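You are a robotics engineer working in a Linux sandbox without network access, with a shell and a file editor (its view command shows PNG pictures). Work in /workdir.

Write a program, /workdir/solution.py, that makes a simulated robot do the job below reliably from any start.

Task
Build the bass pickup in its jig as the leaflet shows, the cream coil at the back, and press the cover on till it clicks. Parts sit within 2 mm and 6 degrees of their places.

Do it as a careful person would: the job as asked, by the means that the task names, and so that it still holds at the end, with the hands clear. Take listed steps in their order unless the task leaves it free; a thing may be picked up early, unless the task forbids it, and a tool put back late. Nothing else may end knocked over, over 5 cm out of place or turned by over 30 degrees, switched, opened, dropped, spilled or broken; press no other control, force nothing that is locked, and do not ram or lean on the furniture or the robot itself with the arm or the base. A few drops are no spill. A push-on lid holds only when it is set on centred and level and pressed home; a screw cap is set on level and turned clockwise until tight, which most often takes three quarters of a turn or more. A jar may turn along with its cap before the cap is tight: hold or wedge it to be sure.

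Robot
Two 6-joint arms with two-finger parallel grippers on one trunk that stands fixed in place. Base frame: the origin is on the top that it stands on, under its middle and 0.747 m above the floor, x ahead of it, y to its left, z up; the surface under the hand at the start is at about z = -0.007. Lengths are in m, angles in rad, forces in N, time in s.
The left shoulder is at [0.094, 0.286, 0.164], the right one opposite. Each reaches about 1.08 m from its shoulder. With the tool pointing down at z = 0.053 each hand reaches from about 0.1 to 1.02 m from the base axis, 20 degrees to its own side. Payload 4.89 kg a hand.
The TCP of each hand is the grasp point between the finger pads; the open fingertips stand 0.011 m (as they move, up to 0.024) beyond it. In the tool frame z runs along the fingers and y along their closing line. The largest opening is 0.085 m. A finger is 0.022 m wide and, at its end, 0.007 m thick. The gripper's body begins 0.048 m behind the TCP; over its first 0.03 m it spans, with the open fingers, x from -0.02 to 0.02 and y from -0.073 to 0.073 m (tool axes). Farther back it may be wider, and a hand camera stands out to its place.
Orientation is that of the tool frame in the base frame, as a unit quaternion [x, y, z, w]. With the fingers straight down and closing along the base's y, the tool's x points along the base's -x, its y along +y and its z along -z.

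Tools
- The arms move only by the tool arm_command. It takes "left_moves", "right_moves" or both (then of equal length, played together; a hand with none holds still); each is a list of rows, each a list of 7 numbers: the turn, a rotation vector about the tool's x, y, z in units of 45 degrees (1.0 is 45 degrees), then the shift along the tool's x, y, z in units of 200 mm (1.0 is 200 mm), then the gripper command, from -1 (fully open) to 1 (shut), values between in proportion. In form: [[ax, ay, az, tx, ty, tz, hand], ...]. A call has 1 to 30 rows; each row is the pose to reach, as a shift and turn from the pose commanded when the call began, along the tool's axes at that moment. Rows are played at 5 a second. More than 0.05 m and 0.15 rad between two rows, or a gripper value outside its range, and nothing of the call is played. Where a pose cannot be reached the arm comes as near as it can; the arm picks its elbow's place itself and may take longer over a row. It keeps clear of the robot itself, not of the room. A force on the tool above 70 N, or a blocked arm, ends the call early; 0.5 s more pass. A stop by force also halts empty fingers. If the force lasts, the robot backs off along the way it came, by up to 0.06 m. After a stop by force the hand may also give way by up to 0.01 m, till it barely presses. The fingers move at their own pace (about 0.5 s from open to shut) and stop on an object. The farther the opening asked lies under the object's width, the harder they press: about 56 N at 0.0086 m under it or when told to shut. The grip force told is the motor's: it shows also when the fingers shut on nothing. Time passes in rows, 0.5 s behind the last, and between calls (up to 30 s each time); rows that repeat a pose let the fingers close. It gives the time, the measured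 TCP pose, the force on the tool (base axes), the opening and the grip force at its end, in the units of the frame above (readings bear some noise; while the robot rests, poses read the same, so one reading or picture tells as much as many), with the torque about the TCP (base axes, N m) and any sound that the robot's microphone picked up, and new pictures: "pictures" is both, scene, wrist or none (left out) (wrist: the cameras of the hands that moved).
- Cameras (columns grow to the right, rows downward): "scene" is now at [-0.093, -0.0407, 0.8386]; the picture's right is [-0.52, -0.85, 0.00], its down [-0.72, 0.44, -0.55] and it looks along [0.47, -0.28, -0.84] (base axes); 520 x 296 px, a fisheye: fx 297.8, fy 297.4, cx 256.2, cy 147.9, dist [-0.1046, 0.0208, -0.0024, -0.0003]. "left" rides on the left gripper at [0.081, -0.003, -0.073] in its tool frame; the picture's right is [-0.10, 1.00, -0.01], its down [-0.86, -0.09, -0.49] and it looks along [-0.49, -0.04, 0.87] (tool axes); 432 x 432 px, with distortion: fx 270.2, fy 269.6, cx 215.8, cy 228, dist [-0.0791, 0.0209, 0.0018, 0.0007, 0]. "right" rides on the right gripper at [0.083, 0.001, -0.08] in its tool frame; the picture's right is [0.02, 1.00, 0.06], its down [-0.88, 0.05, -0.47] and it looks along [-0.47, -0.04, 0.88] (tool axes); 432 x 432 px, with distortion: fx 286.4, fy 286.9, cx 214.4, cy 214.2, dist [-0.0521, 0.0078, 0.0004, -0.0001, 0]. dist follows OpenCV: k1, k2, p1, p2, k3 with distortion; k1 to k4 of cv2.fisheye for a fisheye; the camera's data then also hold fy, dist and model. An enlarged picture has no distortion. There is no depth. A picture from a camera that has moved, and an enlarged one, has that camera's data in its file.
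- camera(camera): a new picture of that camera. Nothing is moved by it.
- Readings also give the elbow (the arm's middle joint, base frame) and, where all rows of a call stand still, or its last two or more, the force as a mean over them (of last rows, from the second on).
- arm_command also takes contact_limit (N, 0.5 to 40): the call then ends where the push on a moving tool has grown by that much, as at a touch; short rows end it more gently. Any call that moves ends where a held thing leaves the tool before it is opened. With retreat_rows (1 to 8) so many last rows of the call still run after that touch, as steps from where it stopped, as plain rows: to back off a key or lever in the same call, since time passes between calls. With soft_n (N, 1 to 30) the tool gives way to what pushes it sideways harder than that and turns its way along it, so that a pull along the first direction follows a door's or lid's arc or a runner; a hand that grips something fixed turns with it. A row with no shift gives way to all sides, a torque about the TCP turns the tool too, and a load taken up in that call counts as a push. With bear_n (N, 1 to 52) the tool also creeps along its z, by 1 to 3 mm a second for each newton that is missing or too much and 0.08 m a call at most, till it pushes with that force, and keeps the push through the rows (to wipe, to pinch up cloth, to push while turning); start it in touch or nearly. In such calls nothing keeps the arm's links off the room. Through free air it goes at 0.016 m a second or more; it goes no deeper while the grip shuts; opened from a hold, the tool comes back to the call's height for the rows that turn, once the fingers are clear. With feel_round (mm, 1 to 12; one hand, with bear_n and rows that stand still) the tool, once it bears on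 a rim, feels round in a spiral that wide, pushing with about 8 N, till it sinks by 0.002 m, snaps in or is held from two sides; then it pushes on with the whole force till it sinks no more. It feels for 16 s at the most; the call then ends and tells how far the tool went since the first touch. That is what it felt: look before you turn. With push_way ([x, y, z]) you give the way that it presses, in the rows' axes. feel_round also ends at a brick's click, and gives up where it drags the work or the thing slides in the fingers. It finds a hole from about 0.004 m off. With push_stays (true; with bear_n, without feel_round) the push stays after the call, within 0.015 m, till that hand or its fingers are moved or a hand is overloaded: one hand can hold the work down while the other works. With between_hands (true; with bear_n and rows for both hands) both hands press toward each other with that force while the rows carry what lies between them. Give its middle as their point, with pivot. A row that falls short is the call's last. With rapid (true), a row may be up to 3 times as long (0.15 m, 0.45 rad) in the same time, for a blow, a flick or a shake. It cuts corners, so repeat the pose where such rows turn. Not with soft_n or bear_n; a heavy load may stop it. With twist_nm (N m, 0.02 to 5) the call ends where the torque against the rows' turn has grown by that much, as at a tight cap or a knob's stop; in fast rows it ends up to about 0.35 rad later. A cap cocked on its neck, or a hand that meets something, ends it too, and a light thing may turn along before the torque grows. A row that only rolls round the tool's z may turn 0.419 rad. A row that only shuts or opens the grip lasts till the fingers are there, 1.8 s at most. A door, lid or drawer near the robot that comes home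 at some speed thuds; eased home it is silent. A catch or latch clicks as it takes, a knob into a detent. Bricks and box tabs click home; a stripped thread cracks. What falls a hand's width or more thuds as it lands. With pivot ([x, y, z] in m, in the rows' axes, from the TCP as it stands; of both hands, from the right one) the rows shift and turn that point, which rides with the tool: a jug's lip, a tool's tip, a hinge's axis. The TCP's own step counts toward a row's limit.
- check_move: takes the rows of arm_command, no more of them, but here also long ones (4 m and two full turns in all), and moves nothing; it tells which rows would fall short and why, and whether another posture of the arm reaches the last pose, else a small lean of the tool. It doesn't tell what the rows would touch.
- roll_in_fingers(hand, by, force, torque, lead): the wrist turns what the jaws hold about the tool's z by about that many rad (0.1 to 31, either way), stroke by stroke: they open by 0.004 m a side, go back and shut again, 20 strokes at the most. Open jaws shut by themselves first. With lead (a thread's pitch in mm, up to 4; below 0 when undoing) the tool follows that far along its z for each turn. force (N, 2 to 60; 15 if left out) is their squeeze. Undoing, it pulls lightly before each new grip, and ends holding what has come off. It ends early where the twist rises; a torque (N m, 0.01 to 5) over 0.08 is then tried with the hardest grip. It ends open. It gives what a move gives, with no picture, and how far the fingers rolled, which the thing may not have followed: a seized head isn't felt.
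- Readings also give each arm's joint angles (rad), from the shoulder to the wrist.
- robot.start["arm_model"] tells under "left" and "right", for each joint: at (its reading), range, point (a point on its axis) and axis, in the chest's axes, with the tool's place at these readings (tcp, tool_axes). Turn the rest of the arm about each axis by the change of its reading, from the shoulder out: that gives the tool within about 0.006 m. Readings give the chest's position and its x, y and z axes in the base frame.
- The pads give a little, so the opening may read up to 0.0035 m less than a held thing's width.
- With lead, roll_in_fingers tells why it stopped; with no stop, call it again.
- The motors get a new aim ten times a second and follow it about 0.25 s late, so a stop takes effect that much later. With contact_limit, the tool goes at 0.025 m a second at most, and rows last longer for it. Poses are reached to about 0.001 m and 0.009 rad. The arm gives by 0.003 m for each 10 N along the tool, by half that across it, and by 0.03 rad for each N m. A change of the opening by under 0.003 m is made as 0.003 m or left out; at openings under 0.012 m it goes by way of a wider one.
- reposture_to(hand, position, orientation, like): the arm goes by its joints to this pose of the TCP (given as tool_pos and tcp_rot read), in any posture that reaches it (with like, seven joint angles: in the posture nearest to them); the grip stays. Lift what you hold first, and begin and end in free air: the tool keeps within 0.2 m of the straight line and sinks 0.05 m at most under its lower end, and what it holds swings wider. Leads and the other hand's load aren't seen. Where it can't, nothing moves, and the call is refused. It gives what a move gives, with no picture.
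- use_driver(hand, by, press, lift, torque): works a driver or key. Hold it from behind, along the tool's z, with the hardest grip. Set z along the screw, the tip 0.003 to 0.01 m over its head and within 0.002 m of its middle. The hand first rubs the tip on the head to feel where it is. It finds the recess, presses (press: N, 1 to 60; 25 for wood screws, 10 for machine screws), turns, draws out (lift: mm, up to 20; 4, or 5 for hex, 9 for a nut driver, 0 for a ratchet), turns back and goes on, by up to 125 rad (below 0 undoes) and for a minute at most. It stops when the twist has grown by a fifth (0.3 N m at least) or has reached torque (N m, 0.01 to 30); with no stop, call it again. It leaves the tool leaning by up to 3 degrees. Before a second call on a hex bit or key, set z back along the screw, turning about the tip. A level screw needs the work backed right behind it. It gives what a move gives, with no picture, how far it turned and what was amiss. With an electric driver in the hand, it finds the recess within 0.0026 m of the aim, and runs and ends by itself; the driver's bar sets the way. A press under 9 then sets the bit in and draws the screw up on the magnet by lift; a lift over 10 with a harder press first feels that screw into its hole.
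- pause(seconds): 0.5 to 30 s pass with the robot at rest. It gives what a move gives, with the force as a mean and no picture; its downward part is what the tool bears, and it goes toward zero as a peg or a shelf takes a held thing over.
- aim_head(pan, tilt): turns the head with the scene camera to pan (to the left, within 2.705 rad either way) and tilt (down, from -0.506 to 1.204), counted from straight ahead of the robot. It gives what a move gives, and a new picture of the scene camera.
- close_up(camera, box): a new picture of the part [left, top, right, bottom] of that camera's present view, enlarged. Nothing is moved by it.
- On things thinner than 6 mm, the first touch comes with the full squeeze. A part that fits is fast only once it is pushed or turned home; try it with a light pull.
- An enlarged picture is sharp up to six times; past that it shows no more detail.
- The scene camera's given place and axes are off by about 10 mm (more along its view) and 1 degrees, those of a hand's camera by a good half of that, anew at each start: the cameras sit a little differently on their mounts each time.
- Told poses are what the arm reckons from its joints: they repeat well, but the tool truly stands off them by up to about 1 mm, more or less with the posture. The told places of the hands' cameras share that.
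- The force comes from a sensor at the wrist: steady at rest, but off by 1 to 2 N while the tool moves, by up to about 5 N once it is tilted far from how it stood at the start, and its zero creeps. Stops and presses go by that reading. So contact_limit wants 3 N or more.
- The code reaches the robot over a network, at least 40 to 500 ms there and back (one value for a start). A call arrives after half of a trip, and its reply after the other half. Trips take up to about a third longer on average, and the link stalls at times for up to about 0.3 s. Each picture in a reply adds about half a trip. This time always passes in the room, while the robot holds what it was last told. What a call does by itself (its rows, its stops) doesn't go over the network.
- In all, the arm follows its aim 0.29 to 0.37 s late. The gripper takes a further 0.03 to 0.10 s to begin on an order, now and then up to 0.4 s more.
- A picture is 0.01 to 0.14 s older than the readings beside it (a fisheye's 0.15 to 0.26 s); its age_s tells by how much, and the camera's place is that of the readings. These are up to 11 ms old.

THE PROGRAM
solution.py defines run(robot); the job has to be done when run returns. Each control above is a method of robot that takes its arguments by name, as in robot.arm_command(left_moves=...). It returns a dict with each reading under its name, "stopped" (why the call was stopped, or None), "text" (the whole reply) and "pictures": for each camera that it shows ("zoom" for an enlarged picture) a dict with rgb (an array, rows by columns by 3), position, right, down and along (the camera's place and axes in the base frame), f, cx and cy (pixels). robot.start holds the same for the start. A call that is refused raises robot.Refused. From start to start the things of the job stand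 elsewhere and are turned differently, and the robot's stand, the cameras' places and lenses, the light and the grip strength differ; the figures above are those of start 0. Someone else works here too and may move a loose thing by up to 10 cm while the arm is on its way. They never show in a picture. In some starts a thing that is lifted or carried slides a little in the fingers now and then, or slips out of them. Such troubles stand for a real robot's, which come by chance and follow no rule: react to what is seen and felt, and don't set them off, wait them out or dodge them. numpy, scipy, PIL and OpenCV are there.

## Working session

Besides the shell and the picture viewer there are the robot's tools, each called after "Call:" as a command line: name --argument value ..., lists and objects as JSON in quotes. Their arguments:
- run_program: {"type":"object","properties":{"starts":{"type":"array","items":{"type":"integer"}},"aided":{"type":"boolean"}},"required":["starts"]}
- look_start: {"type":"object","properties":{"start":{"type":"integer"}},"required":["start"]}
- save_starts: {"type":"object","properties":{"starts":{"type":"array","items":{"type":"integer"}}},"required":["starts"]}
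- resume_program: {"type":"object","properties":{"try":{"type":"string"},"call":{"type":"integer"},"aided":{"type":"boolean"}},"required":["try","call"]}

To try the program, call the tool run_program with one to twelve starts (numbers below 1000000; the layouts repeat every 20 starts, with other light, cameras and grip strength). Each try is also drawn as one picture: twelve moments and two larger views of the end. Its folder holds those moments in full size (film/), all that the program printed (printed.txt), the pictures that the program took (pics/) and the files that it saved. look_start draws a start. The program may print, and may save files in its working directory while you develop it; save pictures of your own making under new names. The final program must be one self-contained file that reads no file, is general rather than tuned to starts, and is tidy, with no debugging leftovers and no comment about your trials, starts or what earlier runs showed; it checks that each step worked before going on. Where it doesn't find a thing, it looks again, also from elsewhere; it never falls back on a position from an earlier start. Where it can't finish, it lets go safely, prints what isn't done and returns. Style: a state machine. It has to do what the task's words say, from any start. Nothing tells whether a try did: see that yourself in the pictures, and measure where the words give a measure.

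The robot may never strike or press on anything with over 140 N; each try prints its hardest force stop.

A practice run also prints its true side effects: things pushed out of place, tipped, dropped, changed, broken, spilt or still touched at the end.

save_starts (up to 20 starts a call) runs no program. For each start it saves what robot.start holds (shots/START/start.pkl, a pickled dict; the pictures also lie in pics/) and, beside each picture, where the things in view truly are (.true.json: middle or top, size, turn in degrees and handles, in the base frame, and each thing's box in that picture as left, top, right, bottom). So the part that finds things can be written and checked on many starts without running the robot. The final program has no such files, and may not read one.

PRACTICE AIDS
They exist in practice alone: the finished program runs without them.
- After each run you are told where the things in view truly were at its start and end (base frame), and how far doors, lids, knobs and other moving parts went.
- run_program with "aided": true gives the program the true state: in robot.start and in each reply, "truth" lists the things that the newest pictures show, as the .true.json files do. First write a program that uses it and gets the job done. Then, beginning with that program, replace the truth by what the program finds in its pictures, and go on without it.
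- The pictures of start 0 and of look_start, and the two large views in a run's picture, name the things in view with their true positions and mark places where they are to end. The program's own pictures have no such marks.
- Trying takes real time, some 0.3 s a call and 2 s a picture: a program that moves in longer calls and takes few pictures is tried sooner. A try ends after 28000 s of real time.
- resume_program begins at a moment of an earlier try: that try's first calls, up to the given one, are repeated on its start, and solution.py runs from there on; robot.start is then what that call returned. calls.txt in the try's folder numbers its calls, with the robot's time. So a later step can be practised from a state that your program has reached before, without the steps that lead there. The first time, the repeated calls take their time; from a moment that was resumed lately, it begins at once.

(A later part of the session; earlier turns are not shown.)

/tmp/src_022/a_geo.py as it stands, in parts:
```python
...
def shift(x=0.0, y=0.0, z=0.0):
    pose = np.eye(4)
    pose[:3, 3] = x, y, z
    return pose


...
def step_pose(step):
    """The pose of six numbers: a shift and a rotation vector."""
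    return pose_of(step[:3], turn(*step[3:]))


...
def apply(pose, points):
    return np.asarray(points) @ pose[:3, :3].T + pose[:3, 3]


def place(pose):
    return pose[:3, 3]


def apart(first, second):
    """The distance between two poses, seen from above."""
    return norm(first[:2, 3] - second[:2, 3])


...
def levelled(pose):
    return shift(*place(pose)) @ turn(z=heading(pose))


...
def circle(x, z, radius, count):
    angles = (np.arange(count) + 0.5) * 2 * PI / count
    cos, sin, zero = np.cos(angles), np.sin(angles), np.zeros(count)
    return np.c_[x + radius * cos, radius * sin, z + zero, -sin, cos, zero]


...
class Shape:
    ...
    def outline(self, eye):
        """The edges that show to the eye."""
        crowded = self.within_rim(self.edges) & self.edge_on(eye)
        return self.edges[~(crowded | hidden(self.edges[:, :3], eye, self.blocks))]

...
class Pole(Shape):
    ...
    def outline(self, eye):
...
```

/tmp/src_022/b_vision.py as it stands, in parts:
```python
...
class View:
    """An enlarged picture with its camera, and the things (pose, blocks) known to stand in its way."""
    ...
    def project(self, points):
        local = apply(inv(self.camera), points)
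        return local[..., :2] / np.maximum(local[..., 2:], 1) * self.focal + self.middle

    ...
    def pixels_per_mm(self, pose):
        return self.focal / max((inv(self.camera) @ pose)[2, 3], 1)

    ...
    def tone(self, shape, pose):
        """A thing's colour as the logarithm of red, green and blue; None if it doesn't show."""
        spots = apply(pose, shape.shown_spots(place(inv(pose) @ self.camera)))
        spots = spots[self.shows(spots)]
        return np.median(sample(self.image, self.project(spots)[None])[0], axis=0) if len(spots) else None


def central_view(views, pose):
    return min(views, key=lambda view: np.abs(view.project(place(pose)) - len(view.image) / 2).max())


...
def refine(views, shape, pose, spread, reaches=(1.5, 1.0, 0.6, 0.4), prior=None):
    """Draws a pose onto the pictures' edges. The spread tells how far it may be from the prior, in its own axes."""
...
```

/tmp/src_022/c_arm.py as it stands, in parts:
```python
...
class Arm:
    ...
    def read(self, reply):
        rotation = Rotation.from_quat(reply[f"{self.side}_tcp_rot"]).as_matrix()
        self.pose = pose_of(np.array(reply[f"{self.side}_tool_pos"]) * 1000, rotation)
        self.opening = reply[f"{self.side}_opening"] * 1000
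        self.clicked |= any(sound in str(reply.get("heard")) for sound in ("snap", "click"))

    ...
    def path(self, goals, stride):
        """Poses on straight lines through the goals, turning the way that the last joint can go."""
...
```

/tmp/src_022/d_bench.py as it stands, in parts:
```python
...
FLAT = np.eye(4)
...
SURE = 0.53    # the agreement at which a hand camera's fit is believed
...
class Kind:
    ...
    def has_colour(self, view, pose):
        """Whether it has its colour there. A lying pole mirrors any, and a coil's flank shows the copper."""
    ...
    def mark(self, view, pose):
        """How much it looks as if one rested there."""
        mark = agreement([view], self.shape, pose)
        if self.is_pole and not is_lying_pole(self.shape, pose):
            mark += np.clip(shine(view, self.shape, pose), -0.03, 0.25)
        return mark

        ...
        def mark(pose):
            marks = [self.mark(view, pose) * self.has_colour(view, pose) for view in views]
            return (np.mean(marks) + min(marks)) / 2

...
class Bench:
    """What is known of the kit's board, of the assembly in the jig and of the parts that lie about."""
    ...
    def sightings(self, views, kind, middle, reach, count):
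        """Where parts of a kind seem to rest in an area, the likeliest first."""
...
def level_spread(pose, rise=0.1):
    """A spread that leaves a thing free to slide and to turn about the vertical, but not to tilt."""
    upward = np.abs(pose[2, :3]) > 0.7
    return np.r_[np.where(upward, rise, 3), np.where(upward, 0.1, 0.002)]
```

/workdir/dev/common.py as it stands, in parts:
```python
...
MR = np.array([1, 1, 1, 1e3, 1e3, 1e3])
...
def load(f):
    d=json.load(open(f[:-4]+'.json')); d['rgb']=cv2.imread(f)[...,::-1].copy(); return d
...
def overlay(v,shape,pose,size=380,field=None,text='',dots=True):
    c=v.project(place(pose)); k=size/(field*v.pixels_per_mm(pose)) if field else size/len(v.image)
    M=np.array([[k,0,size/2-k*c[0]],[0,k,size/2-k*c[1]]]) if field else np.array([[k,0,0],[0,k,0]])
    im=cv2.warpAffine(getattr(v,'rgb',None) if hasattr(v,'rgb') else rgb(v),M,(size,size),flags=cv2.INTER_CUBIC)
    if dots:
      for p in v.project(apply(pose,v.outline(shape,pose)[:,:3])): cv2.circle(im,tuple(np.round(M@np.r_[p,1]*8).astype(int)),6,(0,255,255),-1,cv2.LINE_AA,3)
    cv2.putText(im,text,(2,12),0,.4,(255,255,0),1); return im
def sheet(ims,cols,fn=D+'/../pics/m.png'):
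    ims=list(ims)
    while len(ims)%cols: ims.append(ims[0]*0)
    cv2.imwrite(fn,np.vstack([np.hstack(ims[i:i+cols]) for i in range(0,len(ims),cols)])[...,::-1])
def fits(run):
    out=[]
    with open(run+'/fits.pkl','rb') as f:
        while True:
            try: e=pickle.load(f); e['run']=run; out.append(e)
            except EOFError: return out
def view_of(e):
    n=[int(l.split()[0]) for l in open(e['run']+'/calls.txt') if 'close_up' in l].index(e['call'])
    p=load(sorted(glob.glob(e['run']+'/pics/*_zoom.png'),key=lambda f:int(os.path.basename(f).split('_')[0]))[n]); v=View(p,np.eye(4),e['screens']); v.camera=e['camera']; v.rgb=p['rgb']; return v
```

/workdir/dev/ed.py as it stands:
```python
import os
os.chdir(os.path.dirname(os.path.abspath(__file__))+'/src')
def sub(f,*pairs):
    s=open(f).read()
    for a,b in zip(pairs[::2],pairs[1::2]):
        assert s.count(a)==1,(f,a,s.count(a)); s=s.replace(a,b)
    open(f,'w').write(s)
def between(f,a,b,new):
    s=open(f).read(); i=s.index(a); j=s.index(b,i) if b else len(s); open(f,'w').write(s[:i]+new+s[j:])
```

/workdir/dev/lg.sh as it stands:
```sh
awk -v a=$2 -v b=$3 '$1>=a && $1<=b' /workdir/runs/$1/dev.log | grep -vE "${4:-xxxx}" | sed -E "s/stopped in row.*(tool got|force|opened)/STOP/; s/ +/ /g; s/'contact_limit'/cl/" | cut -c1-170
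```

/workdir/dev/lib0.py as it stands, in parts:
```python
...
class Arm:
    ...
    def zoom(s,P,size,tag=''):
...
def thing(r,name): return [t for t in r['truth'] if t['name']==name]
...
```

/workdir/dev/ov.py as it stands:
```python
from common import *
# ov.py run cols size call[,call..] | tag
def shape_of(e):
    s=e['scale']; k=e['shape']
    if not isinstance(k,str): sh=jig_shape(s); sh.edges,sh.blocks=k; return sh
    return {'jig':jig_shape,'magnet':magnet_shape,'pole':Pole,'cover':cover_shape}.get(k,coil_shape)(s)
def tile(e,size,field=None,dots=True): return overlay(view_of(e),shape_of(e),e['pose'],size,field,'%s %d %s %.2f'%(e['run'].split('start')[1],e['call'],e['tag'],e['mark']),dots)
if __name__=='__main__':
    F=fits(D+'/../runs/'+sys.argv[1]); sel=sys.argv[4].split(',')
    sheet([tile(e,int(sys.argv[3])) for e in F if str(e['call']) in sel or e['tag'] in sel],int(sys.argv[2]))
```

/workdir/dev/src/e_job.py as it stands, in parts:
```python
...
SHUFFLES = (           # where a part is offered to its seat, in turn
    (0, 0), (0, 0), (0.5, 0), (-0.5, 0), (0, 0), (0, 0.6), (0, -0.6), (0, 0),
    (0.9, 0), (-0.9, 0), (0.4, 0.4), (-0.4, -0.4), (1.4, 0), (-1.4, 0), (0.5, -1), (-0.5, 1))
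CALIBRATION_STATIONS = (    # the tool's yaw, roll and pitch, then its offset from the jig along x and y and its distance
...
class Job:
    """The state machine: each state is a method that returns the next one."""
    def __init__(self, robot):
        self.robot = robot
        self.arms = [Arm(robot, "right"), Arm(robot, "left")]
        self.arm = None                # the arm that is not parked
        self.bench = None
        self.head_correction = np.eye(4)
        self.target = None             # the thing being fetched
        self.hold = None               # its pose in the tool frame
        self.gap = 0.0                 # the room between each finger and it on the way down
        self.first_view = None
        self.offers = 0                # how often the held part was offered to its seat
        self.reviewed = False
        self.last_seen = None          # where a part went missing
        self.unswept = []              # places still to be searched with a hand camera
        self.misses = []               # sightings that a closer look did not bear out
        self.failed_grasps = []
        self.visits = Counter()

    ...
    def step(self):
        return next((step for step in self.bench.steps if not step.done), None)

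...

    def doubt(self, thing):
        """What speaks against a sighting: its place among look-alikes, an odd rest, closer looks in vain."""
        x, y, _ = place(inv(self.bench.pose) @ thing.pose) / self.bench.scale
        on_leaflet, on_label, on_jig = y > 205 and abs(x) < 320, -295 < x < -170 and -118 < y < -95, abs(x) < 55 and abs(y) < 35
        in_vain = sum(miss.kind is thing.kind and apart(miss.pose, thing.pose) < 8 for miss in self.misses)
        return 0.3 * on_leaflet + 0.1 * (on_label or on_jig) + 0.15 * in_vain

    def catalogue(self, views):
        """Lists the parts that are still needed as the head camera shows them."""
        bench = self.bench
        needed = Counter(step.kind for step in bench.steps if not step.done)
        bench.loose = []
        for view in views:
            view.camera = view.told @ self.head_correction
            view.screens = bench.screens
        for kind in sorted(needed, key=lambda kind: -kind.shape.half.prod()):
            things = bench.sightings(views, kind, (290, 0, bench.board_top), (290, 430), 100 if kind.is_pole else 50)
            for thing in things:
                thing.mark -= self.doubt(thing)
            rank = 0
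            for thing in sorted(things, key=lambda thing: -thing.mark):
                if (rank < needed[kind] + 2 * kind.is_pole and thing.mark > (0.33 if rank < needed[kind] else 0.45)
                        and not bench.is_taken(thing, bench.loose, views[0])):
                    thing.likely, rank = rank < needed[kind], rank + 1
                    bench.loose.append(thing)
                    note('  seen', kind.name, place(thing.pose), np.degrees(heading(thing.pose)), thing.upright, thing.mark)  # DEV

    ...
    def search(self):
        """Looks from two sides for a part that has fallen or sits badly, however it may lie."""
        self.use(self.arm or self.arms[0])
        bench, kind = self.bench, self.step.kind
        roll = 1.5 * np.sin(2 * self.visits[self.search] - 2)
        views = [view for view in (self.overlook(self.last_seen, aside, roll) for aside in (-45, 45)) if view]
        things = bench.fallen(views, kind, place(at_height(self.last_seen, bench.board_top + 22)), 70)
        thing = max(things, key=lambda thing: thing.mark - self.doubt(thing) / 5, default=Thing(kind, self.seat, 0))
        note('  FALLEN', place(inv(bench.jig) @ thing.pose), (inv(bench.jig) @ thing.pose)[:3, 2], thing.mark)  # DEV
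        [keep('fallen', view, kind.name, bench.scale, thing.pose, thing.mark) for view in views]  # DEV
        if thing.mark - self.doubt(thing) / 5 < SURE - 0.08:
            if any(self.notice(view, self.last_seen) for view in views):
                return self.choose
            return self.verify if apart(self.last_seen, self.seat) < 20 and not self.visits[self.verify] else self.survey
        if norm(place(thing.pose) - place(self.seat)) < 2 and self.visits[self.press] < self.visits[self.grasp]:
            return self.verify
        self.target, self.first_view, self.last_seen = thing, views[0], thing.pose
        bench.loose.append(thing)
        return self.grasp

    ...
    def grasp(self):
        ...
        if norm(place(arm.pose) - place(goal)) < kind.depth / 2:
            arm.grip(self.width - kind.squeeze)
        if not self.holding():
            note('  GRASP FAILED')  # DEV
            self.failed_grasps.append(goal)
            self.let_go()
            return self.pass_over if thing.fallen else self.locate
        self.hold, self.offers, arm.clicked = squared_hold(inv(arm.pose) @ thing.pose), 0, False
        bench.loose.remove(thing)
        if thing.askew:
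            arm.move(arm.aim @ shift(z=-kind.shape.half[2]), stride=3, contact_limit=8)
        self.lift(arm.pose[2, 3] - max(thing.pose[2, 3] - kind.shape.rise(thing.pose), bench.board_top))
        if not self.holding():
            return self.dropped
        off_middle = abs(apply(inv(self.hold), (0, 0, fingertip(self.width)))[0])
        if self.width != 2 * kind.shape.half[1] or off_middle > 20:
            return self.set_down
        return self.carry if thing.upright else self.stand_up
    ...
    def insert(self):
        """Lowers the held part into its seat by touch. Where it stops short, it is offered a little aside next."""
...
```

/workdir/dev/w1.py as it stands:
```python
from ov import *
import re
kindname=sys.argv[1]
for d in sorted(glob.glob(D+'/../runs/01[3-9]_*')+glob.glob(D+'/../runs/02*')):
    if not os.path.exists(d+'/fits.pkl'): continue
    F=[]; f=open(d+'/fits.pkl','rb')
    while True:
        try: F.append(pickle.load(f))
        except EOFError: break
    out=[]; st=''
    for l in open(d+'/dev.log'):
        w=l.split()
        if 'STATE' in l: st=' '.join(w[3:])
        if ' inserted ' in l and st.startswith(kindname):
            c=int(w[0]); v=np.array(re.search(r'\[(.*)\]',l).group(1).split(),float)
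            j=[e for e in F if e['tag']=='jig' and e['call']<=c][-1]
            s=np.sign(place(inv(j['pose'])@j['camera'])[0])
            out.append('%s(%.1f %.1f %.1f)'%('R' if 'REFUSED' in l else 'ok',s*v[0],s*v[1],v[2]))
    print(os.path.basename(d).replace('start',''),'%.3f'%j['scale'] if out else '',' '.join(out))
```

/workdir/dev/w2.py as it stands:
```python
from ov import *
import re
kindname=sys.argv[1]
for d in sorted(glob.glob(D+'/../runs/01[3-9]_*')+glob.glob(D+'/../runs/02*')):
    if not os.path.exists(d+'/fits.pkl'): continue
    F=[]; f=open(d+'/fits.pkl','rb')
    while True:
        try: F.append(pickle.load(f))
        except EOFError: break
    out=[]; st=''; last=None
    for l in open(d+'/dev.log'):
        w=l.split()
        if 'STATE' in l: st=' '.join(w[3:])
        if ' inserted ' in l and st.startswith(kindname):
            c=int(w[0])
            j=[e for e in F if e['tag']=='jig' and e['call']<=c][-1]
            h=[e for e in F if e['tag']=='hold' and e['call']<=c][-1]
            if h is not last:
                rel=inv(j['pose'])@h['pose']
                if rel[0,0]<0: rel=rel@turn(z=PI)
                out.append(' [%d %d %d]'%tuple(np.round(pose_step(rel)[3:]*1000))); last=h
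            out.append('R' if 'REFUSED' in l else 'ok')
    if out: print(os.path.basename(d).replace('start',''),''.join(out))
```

```bash
cd /workdir/dev; sh lg.sh 023_start86 43 43 cmd | grep -E "pole|CAL"; sh lg.sh 023_start86 115 122 cmd; sh lg.sh 023_start86 297 712 "cmd|swept|seen cover|STATE (choose|locate)" | cut -c1-130;  grep swept ../runs/023_start86/dev.log | awk '{printf "%s:%s ", $1, $NF}'
```

```text
116 jig [-0.1 0.11 0. -0.05 -0. 0.58] 0.6
117 VERIFY black coil [ 0.13 -0.01 0.44 0.51 -2.11 -0.66] 0.81 True
117 STATE accept black coil
117 STATE choose pole 1 of the cream coil
117 STATE locate pole 1 of the cream coil
118 plan right cost 0.43 gap 5 yaw 45.0 lean 0.0 refused 0
121 first [3.25 0.47 5.42] False 0.3
121 STATE pass_over pole 1 of the cream coil
121 STATE choose pole 1 of the cream coil
121 STATE locate pole 1 of the cream coil
122 plan right cost 0.01 gap 5 yaw 30.0 lean 0.0 refused 0
297 VERIFY pole 3 of the black coil [ 0.01 0.14 -0.26 -1.37 0.18 0. ] 0.73 True
297 STATE accept pole 3 of the black coil
297 STATE survey pole 4 of the black coil
307 seen pole [103.93 365.28 9.6 ] 0.0 True 0.42
440 STATE pass_over pole 4 of the black coil
440 STATE search pole 4 of the black coil
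446 FALLEN [-25.62 -17.97 31.38] [0. 0. 1.] 0.35
446 STATE survey pole 4 of the black coil
456 seen pole [174.94 277.34 21.78] 0.0 True 0.38
460 plan right cost 0.02 gap 5 yaw 75.0 lean -0.0 refused 0
463 first [ 9.91 -23.49 -9.18] True 0.29
463 STATE pass_over pole 4 of the black coil
463 STATE verify pole 4 of the black coil
466 jig [-1.02 0.39 0. -0. 0.03 -0.37] 0.48
467 VERIFY pole 4 of the black coil [ 0. 0.02 -1.96 -0.23 -0.17 -0. ] 0.42 False
467 STATE press pole 4 of the black coil
470 felt -3.68
470 PRESSED -3.68 False
471 STATE survey pole 4 of the black coil
481 seen pole [277.03 12.87 13.97] 96.59 False 0.41
485 plan right cost 17.34 gap 5 yaw 6.59 lean -0.52 refused 0
488 first [-2. 7.72 11.04] False 0.3
488 STATE pass_over pole 4 of the black coil
488 STATE sweep pole 4 of the black coil
501 plan right cost 0.02 gap 5 yaw 30.0 lean -0.0 refused 0
504 first [-6.86 -2.84 -0. ] True 0.61
504 STATE grasp pole 4 of the black coil
505 plan right cost 0.02 gap 5 yaw 30.0 lean -0.0 refused 0
507 tri -12.42 0.41 0.34
507 second [345.6 -57.85 9.36] moved [ 1.37 1.05 -14.16] foot -12.42 uv [128.42 17.76] 0.39
507 STATE pass_over pole 4 of the black coil
507 STATE search pole 4 of the black coil
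513 FALLEN [38.37 13.65 21.99] [0.12 0.99 0. ] 0.51
513 STATE grasp pole 4 of the black coil
514 plan right cost 9.16 gap 5 yaw 88.92 lean -0.0 refused 0
516 tri -4.79 0.56 0.31
516 second [328.65 39.32 44.23] moved [-2.43 1.87 -1.52] foot 30.26 uv [33.86 11.33] 0.24
519 GRASP FAILED
521 STATE pass_over pole 4 of the black coil
521 STATE search pole 4 of the black coil
527 FALLEN [ 47.99 -17.16 0.66] [0.01 1. 0. ] 0.38
527 STATE survey pole 4 of the black coil
537 seen pole [117.66 380.19 9.6 ] -0.0 True 0.39
668 STATE pass_over pole 4 of the black coil
668 STATE sweep pole 4 of the black coil
690 plan right cost 0.02 gap 5 yaw 30.0 lean -0.0 refused 0
693 first [ 13.62 -10.6 -0.94] False 0.19
693 STATE pass_over pole 4 of the black coil
693 STATE sweep pole 4 of the black coil
698 plan right cost 0.02 gap 5 yaw 30.0 lean -0.0 refused 0
700 first [0.98 0.11 1.04] True 0.87
700 STATE grasp pole 4 of the black coil
701 plan right cost 0.02 gap 5 yaw 30.0 lean 0.0 refused 0
703 tri 0.12 0.65 0.65
703 second [515.23 85.01 21.78] moved [-0.44 -0.13 1.14] foot -0.0 uv [ 8.98 194.23] 0.94
707 STATE carry pole 4 of the black coil
709 hold still [-0.74 -0.19 -0.03 -1.47 -1.77 0. ] 0.74 free [-0.15 -0.17 -0.8 -3.62 2.31 0. ] 0.76
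710 jig [-1.19 0.45 0. -0.02 0.01 1.39] 0.45
712 STATE insert pole 4 of the black coil
446:0.47 446:0.57 491:0.22 494:0.3 497:0.29 500:0.5 527:0.58 527:0.55 671:0.27 674:0.27 677:0.23 680:0.18 683:0.18 686:0.43 689:0.49 697:0.86 
```

```bash
cd /workdir/dev; sh lg.sh 023_start64 125 225 "cmd|seen (co|cr|bl|po)|STATE (choose|locate)" | cut -c1-130; echo; sh lg.sh 023_start61 130 275 "cmd|seen (co|cr|bl|po)|STATE (choose|locate|insert|carry)" | cut -c1-130; grep CAL ../runs/023_start61/dev.log;  python w2.py magnet | grep ^023
```

```text
125 STATE pass_over magnet
125 STATE survey magnet
134 seen magnet [ 6.8 -36.54 -5.19] 0.03 True 0.57
191 STATE pass_over magnet
191 STATE search magnet
197 FALLEN [-24.73 -48.78 2.25] [-0. -0.99 -0.16] 0.38
197 swept [220.25 45.56 16.97] [204.86 109.88 9.08] 0.3
197 swept [220.25 45.56 16.97] [269.22 49.02 11.33] 0.41
197 STATE verify magnet
200 jig [ 0.16 0.13 0. -0.01 0.02 0.66] 0.78
201 VERIFY magnet [ 0.65 -0.61 3.81 0.13 106.57 10.69] 0.3 False
201 STATE press magnet
204 felt -3.31
204 PRESSED -3.31 False
206 STATE survey magnet
216 seen magnet [135.56 219.52 13.26] 95.86 True 0.6
220 plan right cost 0.09 gap 5 yaw 95.86 lean -0.0 refused 0
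223 first [ 0.33 -0.82 0.69] True 0.67
223 STATE grasp magnet
224 plan right cost 0.08 gap 5 yaw 95.59 lean -0.0 refused 0

135 seen magnet [159.54 185.7 16.06] 92.93 True 0.64
138 plan right cost 0.09 gap 5 yaw 92.93 lean 0.0 refused 0
141 first [-0.1 -0.28 -0.88] True 0.84
141 STATE grasp magnet
142 plan right cost 0.09 gap 5 yaw 92.53 lean -0.0 refused 0
144 tri -0.51 0.81 0.8
144 second [159.45 185.03 16.09] moved [ 0.01 -0.39 0.91] foot 6.66 uv [-173.18 -58.4 ] 0.83
150 hold still [ 0.16 0.01 0.01 -0.12 -0.2 2.11] 0.65 free [ -0.14 -0.05 1.4 -0.32 -21.79 1.14] 0.71
151 jig [ 0.09 -0.14 -0. 0.01 -0. 0.02] 0.8
155 inserted [-0.4 0.46 7.07] REFUSED
158 inserted [0.43 0.05 6.97] REFUSED
161 inserted [0.1 0.11 7.07] REFUSED
164 inserted [-0.42 0.29 7.17] REFUSED
167 hold still [ 0.01 -0.1 0.01 -0.06 -1.6 1.14] 0.76 free [-0.23 -0.12 0.38 -0.29 -1.67 0.88] 0.78
168 jig [ 0.05 -0.16 0. 0.01 -0.01 0.09] 0.77
172 inserted [-0.24 0.23 7.18] REFUSED
175 inserted [-0.39 0.42 6.98] REFUSED
178 inserted [-0.21 -0.81 7.38] REFUSED
181 inserted [-0.4 0.32 7.08] REFUSED
184 hold still [-0.18 -0.54 -0. -0.05 -0.41 1.07] 0.78 free [-0.15 -0.54 -0.12 -0.21 -3.7 1.04] 0.79
185 jig [ 0.09 0.26 0. 0.01 -0.01 -0.01] 0.78
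189 inserted [ 1.01 -0.1 7.48] REFUSED
192 inserted [-0.78 0.07 7.38] REFUSED
195 inserted [0.24 0.99 7.38] REFUSED
198 inserted [-0.13 -0.88 7.27] REFUSED
201 hold still [-0.1 0.4 0. -0.07 -0.64 -2.46] 0.77 free [-0.28 0.39 0.24 -0.25 0.91 -2.23] 0.78
202 jig [ 0.19 -0.11 0. 0.01 -0.01 0.45] 0.79
206 inserted [1.31 0.02 7.08] REFUSED
209 inserted [-2.14 0.35 7.48] REFUSED
212 inserted [ 0.28 -0.59 7.28] REFUSED
215 inserted [-0.45 1.19 7.18] REFUSED
216 STATE set_down magnet
218 stage [352.81 148.55 5.74] 65.51 0
221 STATE release magnet
224 STATE verify magnet
227 jig [-0.11 0.11 0. 0.01 0.02 0.57] 0.79
228 VERIFY magnet [ 0.33 0.03 0.07 0.41 43.05 -17.88] 0.29 False
228 STATE press magnet
231 felt -3.43
231 PRESSED -3.43 False
233 STATE survey magnet
243 seen magnet [353.2 148.41 9.39] 65.48 True 0.85
247 plan right cost 1.34 gap 5 yaw 65.48 lean -0.0 refused 0
250 first [-0.35 1.07 -0.97] True 0.74
250 STATE grasp magnet
251 plan right cost 2.31 gap 5 yaw 65.37 lean -0.0 refused 0
253 tri 0.12 0.66 0.66
253 second [352.89 148.61 9.43] moved [ 0.04 -0.88 1.01] foot -0.04 uv [-118.89 128.83] 0.82
259 hold still [-0.45 -0.12 -0.01 -0.06 -0.31 2.31] 0.76 free [-0.66 -0.13 0.21 -0.22 1.62 2.43] 0.77
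260 jig [ 0.11 -0.02 0. 0.01 -0.01 0.09] 0.79
264 inserted [-0.03 0.3 -0. ] 
267 STATE verify magnet
270 jig [ 0.24 -0.01 -0. 0. -0.05 0.32] 0.8
271 VERIFY magnet [ 0.69 0.64 0.81 1.81 30.47 -2.25] 0.81 True
271 STATE press magnet
274 felt -0.73
274 PRESSED -0.73 False
44   CAL right [234.93  16.63  19.77] -1.47 scale 100.97 [ -1.63  -4.81  -1.57 -11.8  -13.53 -16.02] miss 0.34
81   CAL left [235.85  17.62  19.6 ] -1.47 scale 100.97 [ -0.18   0.25   6.93   3.69 -16.56  -6.33] miss 0.44
023_49  [0 0 1]ok
023_60  [2 3 -2]ok
023_61  [-4 2 -3]RRRR [3 1 -1]RRRR [3 2 3]RRRR [-3 -3 -6]RRRR [2 -1 1]ok
023_62  [-3 1 -5]ok
023_64  [-1 4 3]ok
023_65  [-1 3 5]ok
023_67  [-3 -1 -2]ok
023_68  [-1 -4 -7]ok
023_83  [-1 -4 3]ok
023_86  [0 1 4]ok
```

```bash
cd /workdir/dev; cat > w4.py <<'E'
from ov import *
ims=[]
for a in sys.argv[1:]:
    r,sel=a.split(':'); F=fits(D+'/../runs/'+r.replace('_','_start'))
    for e in F:
        if str(e['call']) in sel.split(','):
            v=view_of(e); sh=shape_of(e); pose=e['pose']; s=np.sign(place(inv(pose)@v.camera)[0])
            for end in (s,-s) if e['tag']!='jig' else (s,):
                c=pose@shift(end*36*e['scale'],0,3); sh2=shape_of(e)
                ed=v.outline(sh,pose)
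                im=overlay(v,sh,c,300,30,'%s %d %s'%(r,e['call'],e['tag']),False)
                k=300/(30*v.pixels_per_mm(c)); cc=v.project(place(c))
                for p in v.project(apply(pose,ed[:,:3])): cv2.circle(im,tuple(np.round(((p-cc)*k+150)*8).astype(int)),8,(0,255,255),-1,cv2.LINE_AA,3)
                ims.append(im)
sheet(ims,6)
E
python w4.py 023_61:150,151,259,260 022_66:56,57,168,169; python w1.py magnet | grep ^023
```

```text
023_49 1.015 ok(-0.4 -0.0 0.1)
023_60 0.975 ok(0.2 0.3 0.1)
023_61 1.010 R(-0.4 0.5 7.1) R(0.4 0.1 7.0) R(0.1 0.1 7.1) R(-0.4 0.3 7.2) R(-0.2 0.2 7.2) R(-0.4 0.4 7.0) R(-0.2 -0.8 7.4) R(-0.4 0.3 7.1) R(1.0 -0.1 7.5) R(-0.8 0.1 7.4) R(0.2 1.0 7.4) R(-0.1 -0.9 7.3) R(1.3 0.0 7.1) R(-2.1 0.3 7.5) R(0.3 -0.6 7.3) R(-0.5 1.2 7.2) ok(-0.0 0.3 -0.0)
023_62 1.029 ok(0.4 -0.2 -0.3)
023_64 1.008 ok(-0.3 0.3 -0.0)
023_65 0.999 ok(-0.2 0.0 -0.1)
023_67 0.993 ok(-0.3 0.2 0.1)
023_68 1.039 ok(0.1 0.0 -0.4)
023_83 0.994 ok(-0.5 0.3 -0.2)
023_86 1.041 ok(0.0 0.2 -0.5)
```

View /workdir/pics/m.png

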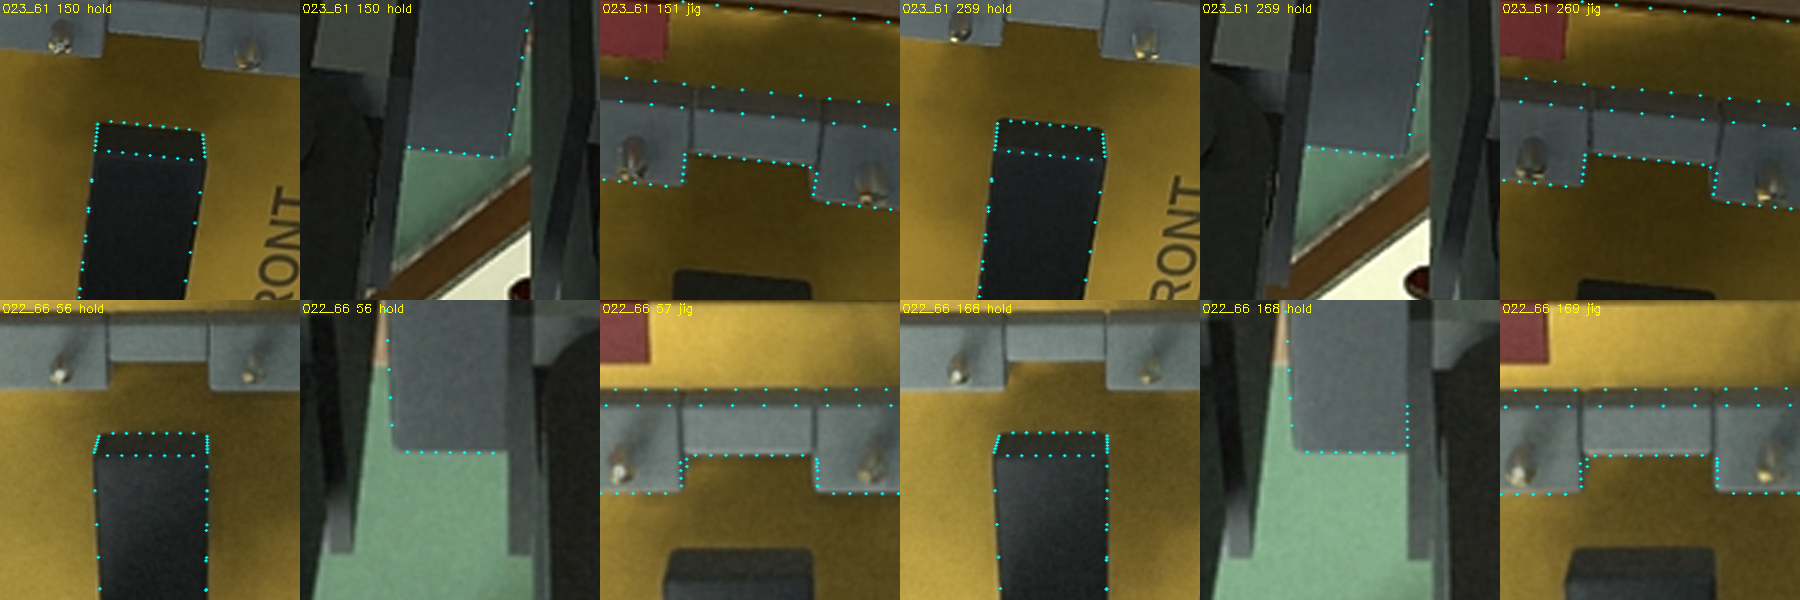

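```bash
cd /workdir/dev; sh lg.sh 023_start61 149 264 | grep -B1 inserted | grep -v "^--" | sed -E 's/cmd r [0-9]+//; s/open.*//' | paste - - | cut -c1-170
```

```text
155  [235.3 17. 53.5] err [-0.44 -0.41 -7.57 -2.41 0.29 -3.5 ] F [0.3, -0.2, -0.3] 	155 inserted [-0.4 0.46 7.07] REFUSED
158  [235. 16.1 53.4] err [ 0.42 -0.03 -7.47 -3.64 -1.37 -4.53] F [0.2, 0.3, 0.3] 	158 inserted [0.43 0.05 6.97] REFUSED
161  [235. 16.4 53.5] err [-0.37 -0.06 -7.57 -2.16 -2.72 1.88] F [0.3, 0.5, 0.5] 	161 inserted [0.1 0.11 7.07] REFUSED
164  [235. 17. 53.6] err [ 0.08 -0.31 -7.67 2.65 0.2 2.17] F [0.0, 0.6, 0.2] 	164 inserted [-0.42 0.29 7.17] REFUSED
172  [234.8 16.8 53.6] err [-0.22 -0.21 -7.68 4.13 -1.15 1.88] F [-0.1, 0.7, 0.8] 	172 inserted [-0.24 0.23 7.18] REFUSED
175  [235. 17. 53.4] err [-0.39 0.17 -7.48 2.71 -1.24 1.21] F [0.1, 0.5, 0.3] 	175 inserted [-0.39 0.42 6.98] REFUSED
178  [233.8 16.7 53.8] err [-0.2 0.19 -7.88 2.71 -1.25 -1.62] F [0.0, 0.0, 0.3] 	178 inserted [-0.21 -0.81 7.38] REFUSED
181  [234.9 17. 53.5] err [-0.4 -0.33 -7.58 2.71 -1.25 -1.62] F [-0.1, 0.3, 0.3] 	181 inserted [-0.4 0.32 7.08] REFUSED
189  [234.5 15.6 53.9] err [ 0.11 0.09 -7.98 2.71 -1.25 -1.62] F [0.1, 0.9, 0.4] 	189 inserted [ 1.01 -0.1 7.48] REFUSED
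192  [234.5 17.4 53.8] err [ 0.12 -0.09 -7.88 2.76 -1.62 -2.67] F [-0.2, 0.0, -0.2] 	192 inserted [-0.78 0.07 7.38] REFUSED
195  [235.5 16.6 53.8] err [-0.09 -0.55 -7.88 2.66 3.33 5.1 ] F [0.2, 0.0, 0.8] 	195 inserted [0.24 0.99 7.38] REFUSED
198  [233.8 16.8 53.7] err [ 0.31 0.43 -7.78 -5.39 3.1 2.41] F [0.4, 0.2, 0.3] 	198 inserted [-0.13 -0.88 7.27] REFUSED
206  [234.8 15.4 53.5] err [-0.06 -0.01 -7.58 -2.78 2.95 -2.88] F [0.1, 0.7, 0.6] 	206 inserted [1.31 0.02 7.08] REFUSED
209  [234.8 18.8 53.9] err [-0.64 -0.33 -7.98 -2.38 -0.17 -0.05] F [0.0, -0.4, 0.4] 	209 inserted [-2.14 0.35 7.48] REFUSED
212  [234.1 16.3 53.7] err [-0.16 -0.36 -7.78 -2.25 -0.02 2.78] F [0.1, 0.1, 0.5] 	212 inserted [ 0.28 -0.59 7.28] REFUSED
215  [235.8 17.2 53.6] err [ 0.07 -0.18 -7.68 -2.39 0.11 2.49] F [-0.2, -0.2, 0.6] 	215 inserted [-0.45 1.19 7.18] REFUSED
264  [235.1 16.9 45.7] err [-0.03 -0.29 -0.5 -1.36 1.19 1.73] F [-0.2, 0.0, 0.3] 	264 inserted [-0.03 0.3 -0. ] 
```

```bash
cd /workdir/dev; grep -E "^4[0-9] +seen" ../runs/023_start86/dev.log | cut -c1-80;  grep -E "^4[0-9] +seen (mag|bl)" ../runs/023_start64/dev.log; cat > w5.py <<'E'
from common import *
import re
def note(*a): pass
def setup(run):
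    d=D+'/../runs/'+run
    fs=sorted(glob.glob(d+'/pics/*zoom.png'),key=lambda f:int(os.path.basename(f).split('_')[0]))[:6]
    L=open(d+'/dev.log').read()
    m=re.search(r'CAL \w+ \[(.*?)\] (\S+) scale (\S+)',L); h=np.array(re.search(r'head \[(.*?)\]',L).group(1).split(),float)/MR
    vs=[View(load(f),step_pose(h)) for f in fs]
    jig=[e for e in fits(d) if e['tag']=='jig'][0]['pose']
    j=Job.__new__(Job); j.bench=Bench(levelled(jig),float(m.group(3))/100); j.misses=[]; j.head_correction=step_pose(h)
    for v in vs: v.screens=j.bench.screens
    return j,vs
if __name__=='__main__':
    ims=[]
    for run,k in (('023_start86',3),('022_start66',3),('023_start64',0)):
        j,vs=setup(run); b=j.bench; kind=b.steps[k].kind
        T=b.sightings(vs,kind,(290,0,b.board_top),(290,430),100 if k else 50)
        if k:
            p=shift(515.2,85,b.board_top+12.5); v=central_view(vs,p); q=refine([v],kind.shape,p,level_spread(p))
            print(run,'true',kind.mark(v,q),kind.has_colour(v,q),v.tone(kind.shape,q)-v.brightness,place(q))
            ims.append(overlay(v,kind.shape,q,300,70,run,False)); ims.append(overlay(v,kind.shape,q,300,70,run,True))
            print([(place(t.pose),round(t.mark,2),j.doubt(t)) for t in T if apart(t.pose,p)<25])
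        else:
            for t in T[:4]: print(place(t.pose),t.mark,j.doubt(t)); ims.append(overlay(central_view(vs,t.pose),kind.shape,t.pose,300,120,'%.2f'%t.mark))
    sheet(ims,4)
E
python w5.py
```

```text
44   seen cover [436.04  94.6   21.58] 38.17 True 0.89
44   seen cream coil [288.95 258.64  16.05] 96.01 True 0.68
44   seen black coil [363.95 197.57  16.05] 71.14 True 0.72
44   seen magnet [225.1  251.61  19.92] 96.18 True 0.68
44   seen pole [470.59 -50.29  21.78] -0.0 True 0.76
44   seen pole [221.54 -70.16  21.78] -0.0 True 0.75
44   seen pole [ 273.4  -241.12   21.78] -0.0 True 0.75
44   seen pole [252.66 230.37  21.78] 0.0 True 0.74
44   seen pole [196.   152.57  21.78] 0.0 True 0.74
44   seen pole [437.18 -75.02  21.78] -0.0 True 0.73
44   seen pole [376.37 -69.47  21.78] -0.0 True 0.69
44   seen pole [323.76  35.48  43.6 ] 0.0 True 0.49
44   seen black coil [259.16 232.28   9.51] 95.63 True 0.72
44   seen magnet [ 6.22 33.23 -5.19] -179.66 True 0.61
023_start86 true 0.2995608 True [0.11 0.09 0.09] [515.74  85.38  21.79]
[(array([528.81,  78.34,   9.6 ]), 0.3, 0.3), (array([507.24,  84.58,  21.78]), 0.23, 0.0), (array([510.34,  92.75,  21.78]), 0.22, 0.0), (array([511.97,  76.2 ,  21.78]), 0.21, 0.0), (array([508.02,  68.9 ,  21.78]), 0.2, 0.0), (array([496.22,  81.  ,  21.78]), 0.11, 0.0), (array([504.06,  75.18,  21.78]), 0.1, 0.0)]
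022_start66 true 0.5589179 True [0.26 0.33 0.25] [513.77  85.1   21.54]
[(array([513.7 ,  85.09,  21.55]), 0.56, 0.0), (array([511.97,  76.38,  21.55]), 0.21, 0.0), (array([510.08,  92.77,  21.55]), 0.21, 0.0), (array([507.06, 103.12,  13.73]), 0.17, 0.0), (array([494.38,  76.82,  21.55]), 0.12, 0.0)]
[348.36  26.89   6.6 ] 0.631452214044834 0.0
[335.99  28.07   6.6 ] 0.6197835644513069 0.0
[338.34  51.42   6.6 ] 0.6113036741687067 0.0
[ 6.16 33.22 -5.19] 0.6054555729189744 0.0
```

View /workdir/pics/m.png

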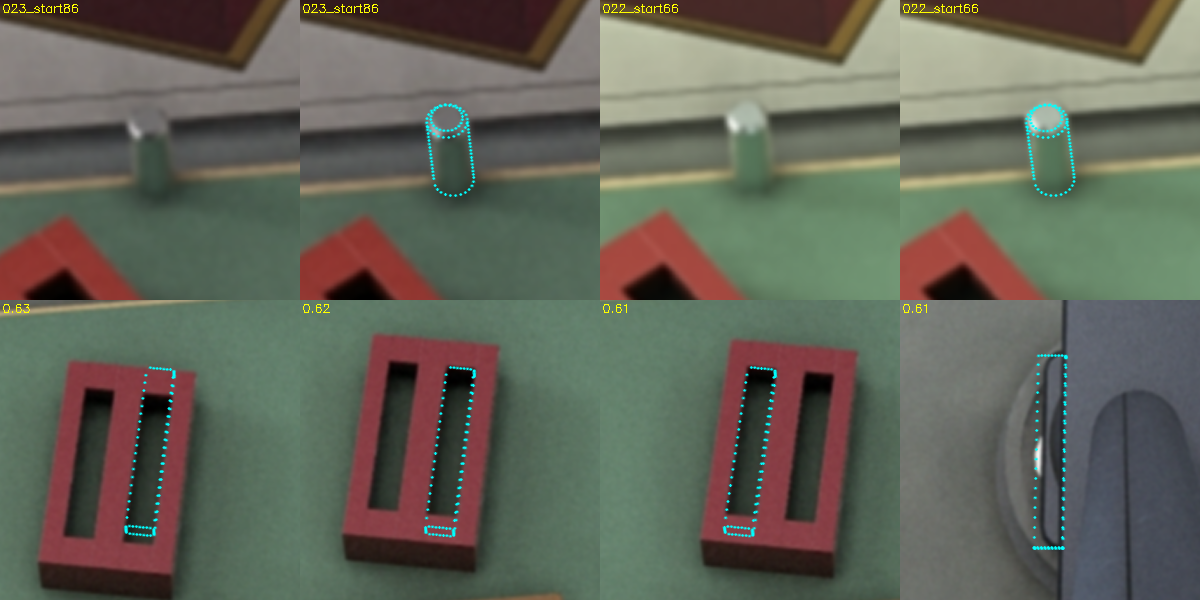

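```bash
cd /workdir/dev; cat > /tmp/e.py <<'E'
import sys; sys.path.insert(0,'/workdir/dev')
from ed import *
f='e_job.py'
between(f,'''    def doubt(self, thing):''','''    def catalogue(self''','''    def doubt(self, thing):
        """What speaks against a sighting: its place among look-alikes, and closer looks in vain."""
        x, y, _ = place(inv(self.bench.pose) @ thing.pose) / self.bench.scale
        on_leaflet = y > 205 and abs(x) < 320
        on_label = -295 < x < -170 and -118 < y < -95
        on_jig = abs(x) < 55 and abs(y) < 35
        on_robot = apart(thing.pose, FLAT) < 55 or any(apart(thing.pose, shift(*arm.base)) < 100 for arm in self.arms)
        in_vain = sum(miss.kind is thing.kind and apart(miss.pose, thing.pose) < 8 for miss in self.misses)
        return 0.3 * on_leaflet + 0.2 * on_robot + 0.1 * (on_label or on_jig) + 0.15 * in_vain

''')
sub(f,'''        if thing.mark - self.doubt(thing) / 5 < SURE - 0.08:
''','''        any_lost = self.lifts > sum(step.done for step in bench.steps)
        if thing.mark - self.doubt(thing) / 5 < SURE + (-0.08 if any_lost else 0.07):
''','''        self.offers = 0                # how''','''        self.lifts = 0                 # how often any part was lifted
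        self.offers = 0                # how''','''        bench.loose.remove(thing)
        if thing.askew:''','''        self.lifts += 1
        bench.loose.remove(thing)
        if thing.askew:''','''    (0, 0), (0, 0), (0.5, 0), (-0.5, 0), (0, 0), (0, 0.6), (0, -0.6), (0, 0),
    (0.9, 0), (-0.9, 0), (0.4, 0.4), (-0.4, -0.4), (1.4, 0), (-1.4, 0), (0.5, -1), (-0.5, 1))''','''    (0, 0), (0, 0), (0.5, 0), (-0.5, 0), (0, 0), (0, -0.4), (0, 0.4), (0.4, -0.4),
    (0, 0), (0.9, 0), (-0.9, 0), (-0.4, -0.4), (0, 1), (0, -1), (1.4, 0), (-1.4, 0))''')
E
python /tmp/e.py; python build.py; python - <<'E'
import glob,re,numpy as np
best=[]
for d in sorted(glob.glob('/workdir/runs/02[23]*')):
    for l in open(d+'/dev.log'):
        m=re.search(r' second \[(.*?)\].* (\S+)$',l)
        if m and float(m.group(2))>0.55:
            p=np.array(m.group(1).split(),float)[:2]
            best.append((round(min(np.linalg.norm(p-(94,286)),np.linalg.norm(p-(94,-286)))),round(np.linalg.norm(p)),d[-7:]))
print(sorted(best)[:8]); print(sorted(best,key=lambda b:b[1])[:5])
E
```

```text
1764 lines
[(79, 258, 'start44'), (79, 258, 'start64'), (87, 230, 'start44'), (87, 230, 'start64'), (90, 377, 'start63'), (90, 378, 'start83'), (94, 317, 'start42'), (94, 317, 'start62')]
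[(213, 117, 'start40'), (212, 118, 'start40'), (211, 119, 'start60'), (210, 134, 'start41'), (210, 135, '_start1')]
```

```bash
cd /workdir/dev; python - <<'E'
import pickle,glob,re,numpy as np
for f in sorted(glob.glob('/workdir/shots/*/start.pkl'))[:3]:
    s=pickle.load(open(f,'rb')); B=[(np.array(s['arm_model'][k]['point'][0])+s['chest position'])*1000 for k in ('left','right')]; print(B)
best=[]
for d in sorted(glob.glob('/workdir/runs/02[23]*')):
    for l in open(d+'/dev.log'):
        m=re.search(r' second \[(.*?)\].* (\S+)$',l)
        if m and float(m.group(2))>0.55:
            p=np.array(m.group(1).split(),float)[:2]
            best.append((round(min(np.linalg.norm(p-b[:2]) for b in B)),round(np.linalg.norm(p)),d[-7:]))
print(sorted(best)[:8])
E
```

```text
[array([ 60. , 420. , 164.2]), array([  60. , -420. ,  164.2])]
[array([ 60. , 420.1, 164.1]), array([  60. , -419.9,  164.1])]
[array([ 60.1, 420. , 164. ]), array([  60.1, -420. ,  164. ])]
[(135, 377, 'start63'), (135, 378, 'start83'), (172, 362, 'start45'), (173, 362, 'start65'), (185, 416, 'start63'), (185, 416, 'start83'), (191, 375, 'start42'), (191, 375, 'start62')]
```

```bash
cd /workdir/dev; cat > lint.py <<'E'
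import ast,re,collections
src=open('/workdir/solution.py').read(); tree=ast.parse(src)
words=collections.Counter(n.id if isinstance(n,ast.Name) else n.attr for n in ast.walk(tree) if isinstance(n,(ast.Name,ast.Attribute)) and isinstance(n.ctx,ast.Load))
for n in ast.walk(tree):
    if isinstance(n,(ast.FunctionDef,ast.ClassDef)) and not words[n.name] and not n.name.startswith('__'): print('unused def',n.name)
    if isinstance(n,ast.Attribute) and isinstance(n.ctx,ast.Store) and not words[n.attr]: print('unused attr',n.attr)
    if isinstance(n,ast.alias) and not words[(n.asname or n.name)]: print('unused import',n.name)
    if isinstance(n,ast.FunctionDef):
        st={m.id for m in ast.walk(n) if isinstance(m,ast.Name) and isinstance(m.ctx,ast.Store)}|{a.arg for a in n.args.args}
        ld={m.id for m in ast.walk(n) if isinstance(m,ast.Name) and isinstance(m.ctx,ast.Load)}
        if st-ld-{'_','self'}: print('unused local',n.name,st-ld-{'_','self'})
for n in tree.body:
    if isinstance(n,ast.Assign):
        for m in ast.walk(n):
            if isinstance(m,ast.Name) and isinstance(m.ctx,ast.Store) and not words[m.id]: print('unused const',m.id)
import builtins
known={m.id for m in ast.walk(tree) if isinstance(m,ast.Name) and isinstance(m.ctx,ast.Store)}|{m.arg for m in ast.walk(tree) if isinstance(m,ast.arg)}|{m.name for m in ast.walk(tree) if isinstance(m,(ast.FunctionDef,ast.ClassDef))}|{(m.asname or m.name) for m in ast.walk(tree) if isinstance(m,ast.alias)}|set(dir(builtins))
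print('undefined',{m.id for m in ast.walk(tree) if isinstance(m,ast.Name)}-known)
for i,l in enumerate(src.splitlines(),1):
    if len(l)>120: print(i,l)
E
python build.py final; python lint.py
```

```text
1709 lines
undefined set()
173         return [turn(y=pitch) @ turn(x=roll) for pitch, roll in product(np.arange(-4, 5) * 0.2, np.arange(-12, 13) * 0.16)]
378     points = apply(turn(z=np.arctan2(eye[1], eye[0])), points) @ np.swapaxes(poses[:, :3, :3], 1, 2) + poses[:, None, :3, 3]
700 LYING_NUDGES = np.array([shift(0, y, z) @ turn(x=yaw) for y, z, yaw in product(range(-3, 4), range(-5, 6), (-0.1, 0, 0.1))])
808     coils = [Step(kind.name, kind, shift(0, side * 11.27 * scale, coil_height)) for kind, side in ((cream, 1), (black, -1))]
809     poles = [Step(f"pole {number} of the {holder.name}", pole, shift(x * scale, 0, pole.shape.half[2] - coil_height), holder)
873         """Whether a sighting lies within a seated part or one of these things, or is but such a pole's gleam in the view."""
920         solids += [(thing.pose, thing.kind.shape.blocks) for thing in self.loose if thing.likely and thing is not ignored]
940     """A pose without a tilt that is too slight to be told. A pole is taken to stand under its top end or to lie level."""
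1049 CALIBRATION_STATIONS = (    # the tool's yaw, roll and pitch, then its offset from the jig along x and y and its distance
1106         boxes = [zoom_box(lens, apply(inv(camera_pose(lens)), (x, y, 0)), 370) for x, y in product((130, 430), (300, 0, -300))]
1107         return [View(self.robot.close_up(camera="scene", box=box)["pictures"]["zoom"], self.head_correction) for box in boxes]
1122         """Looks at the jig from many sides to learn how the working arm's camera sits; gives the jig's pose and scale."""
1145         guesses = [pose @ shift(x, y) for pose in along_sight(jig, view, (-0.04, 0, 0.04)) for x, y in product(offsets, offsets)]
1193         near = [seen for seen in bench.sightings([view], kind, middle, reach, 12) if not bench.is_taken(seen, others, view)]
1347         for spot in sorted(bench.free_spots(radius), key=lambda spot: apart(spot, arm.pose) + 0.5 * apart(spot, bench.pose)):
1386         measured = self.calibrate(levelled(along_sight(rough, views[0], [(20 - rough[2, 3]) / (rough[2, 3] - eye[2])])[0]))
1414             return self.verify if apart(self.last_seen, self.seat) < 20 and not self.visits[self.verify] else self.survey
1440             self.target = max(things, key=lambda thing: thing.mark + (thing.likely and apart(thing.pose, self.bench.jig) < 55))
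1593             arm.move(self.tool_for_seat(max(0, kind.depth - kind.proud) - 0.5, shuffle), stride=2, contact_limit=kind.push)
1678             step.done = warmth < np.median(list(warmths.values())) + 0.19 and step.kind.has_colour(view, bench.jig @ step.seat)
1704         steps = [step.name for step in self.bench.steps if not step.done] if self.bench else ["all, the jig was not found"]
```

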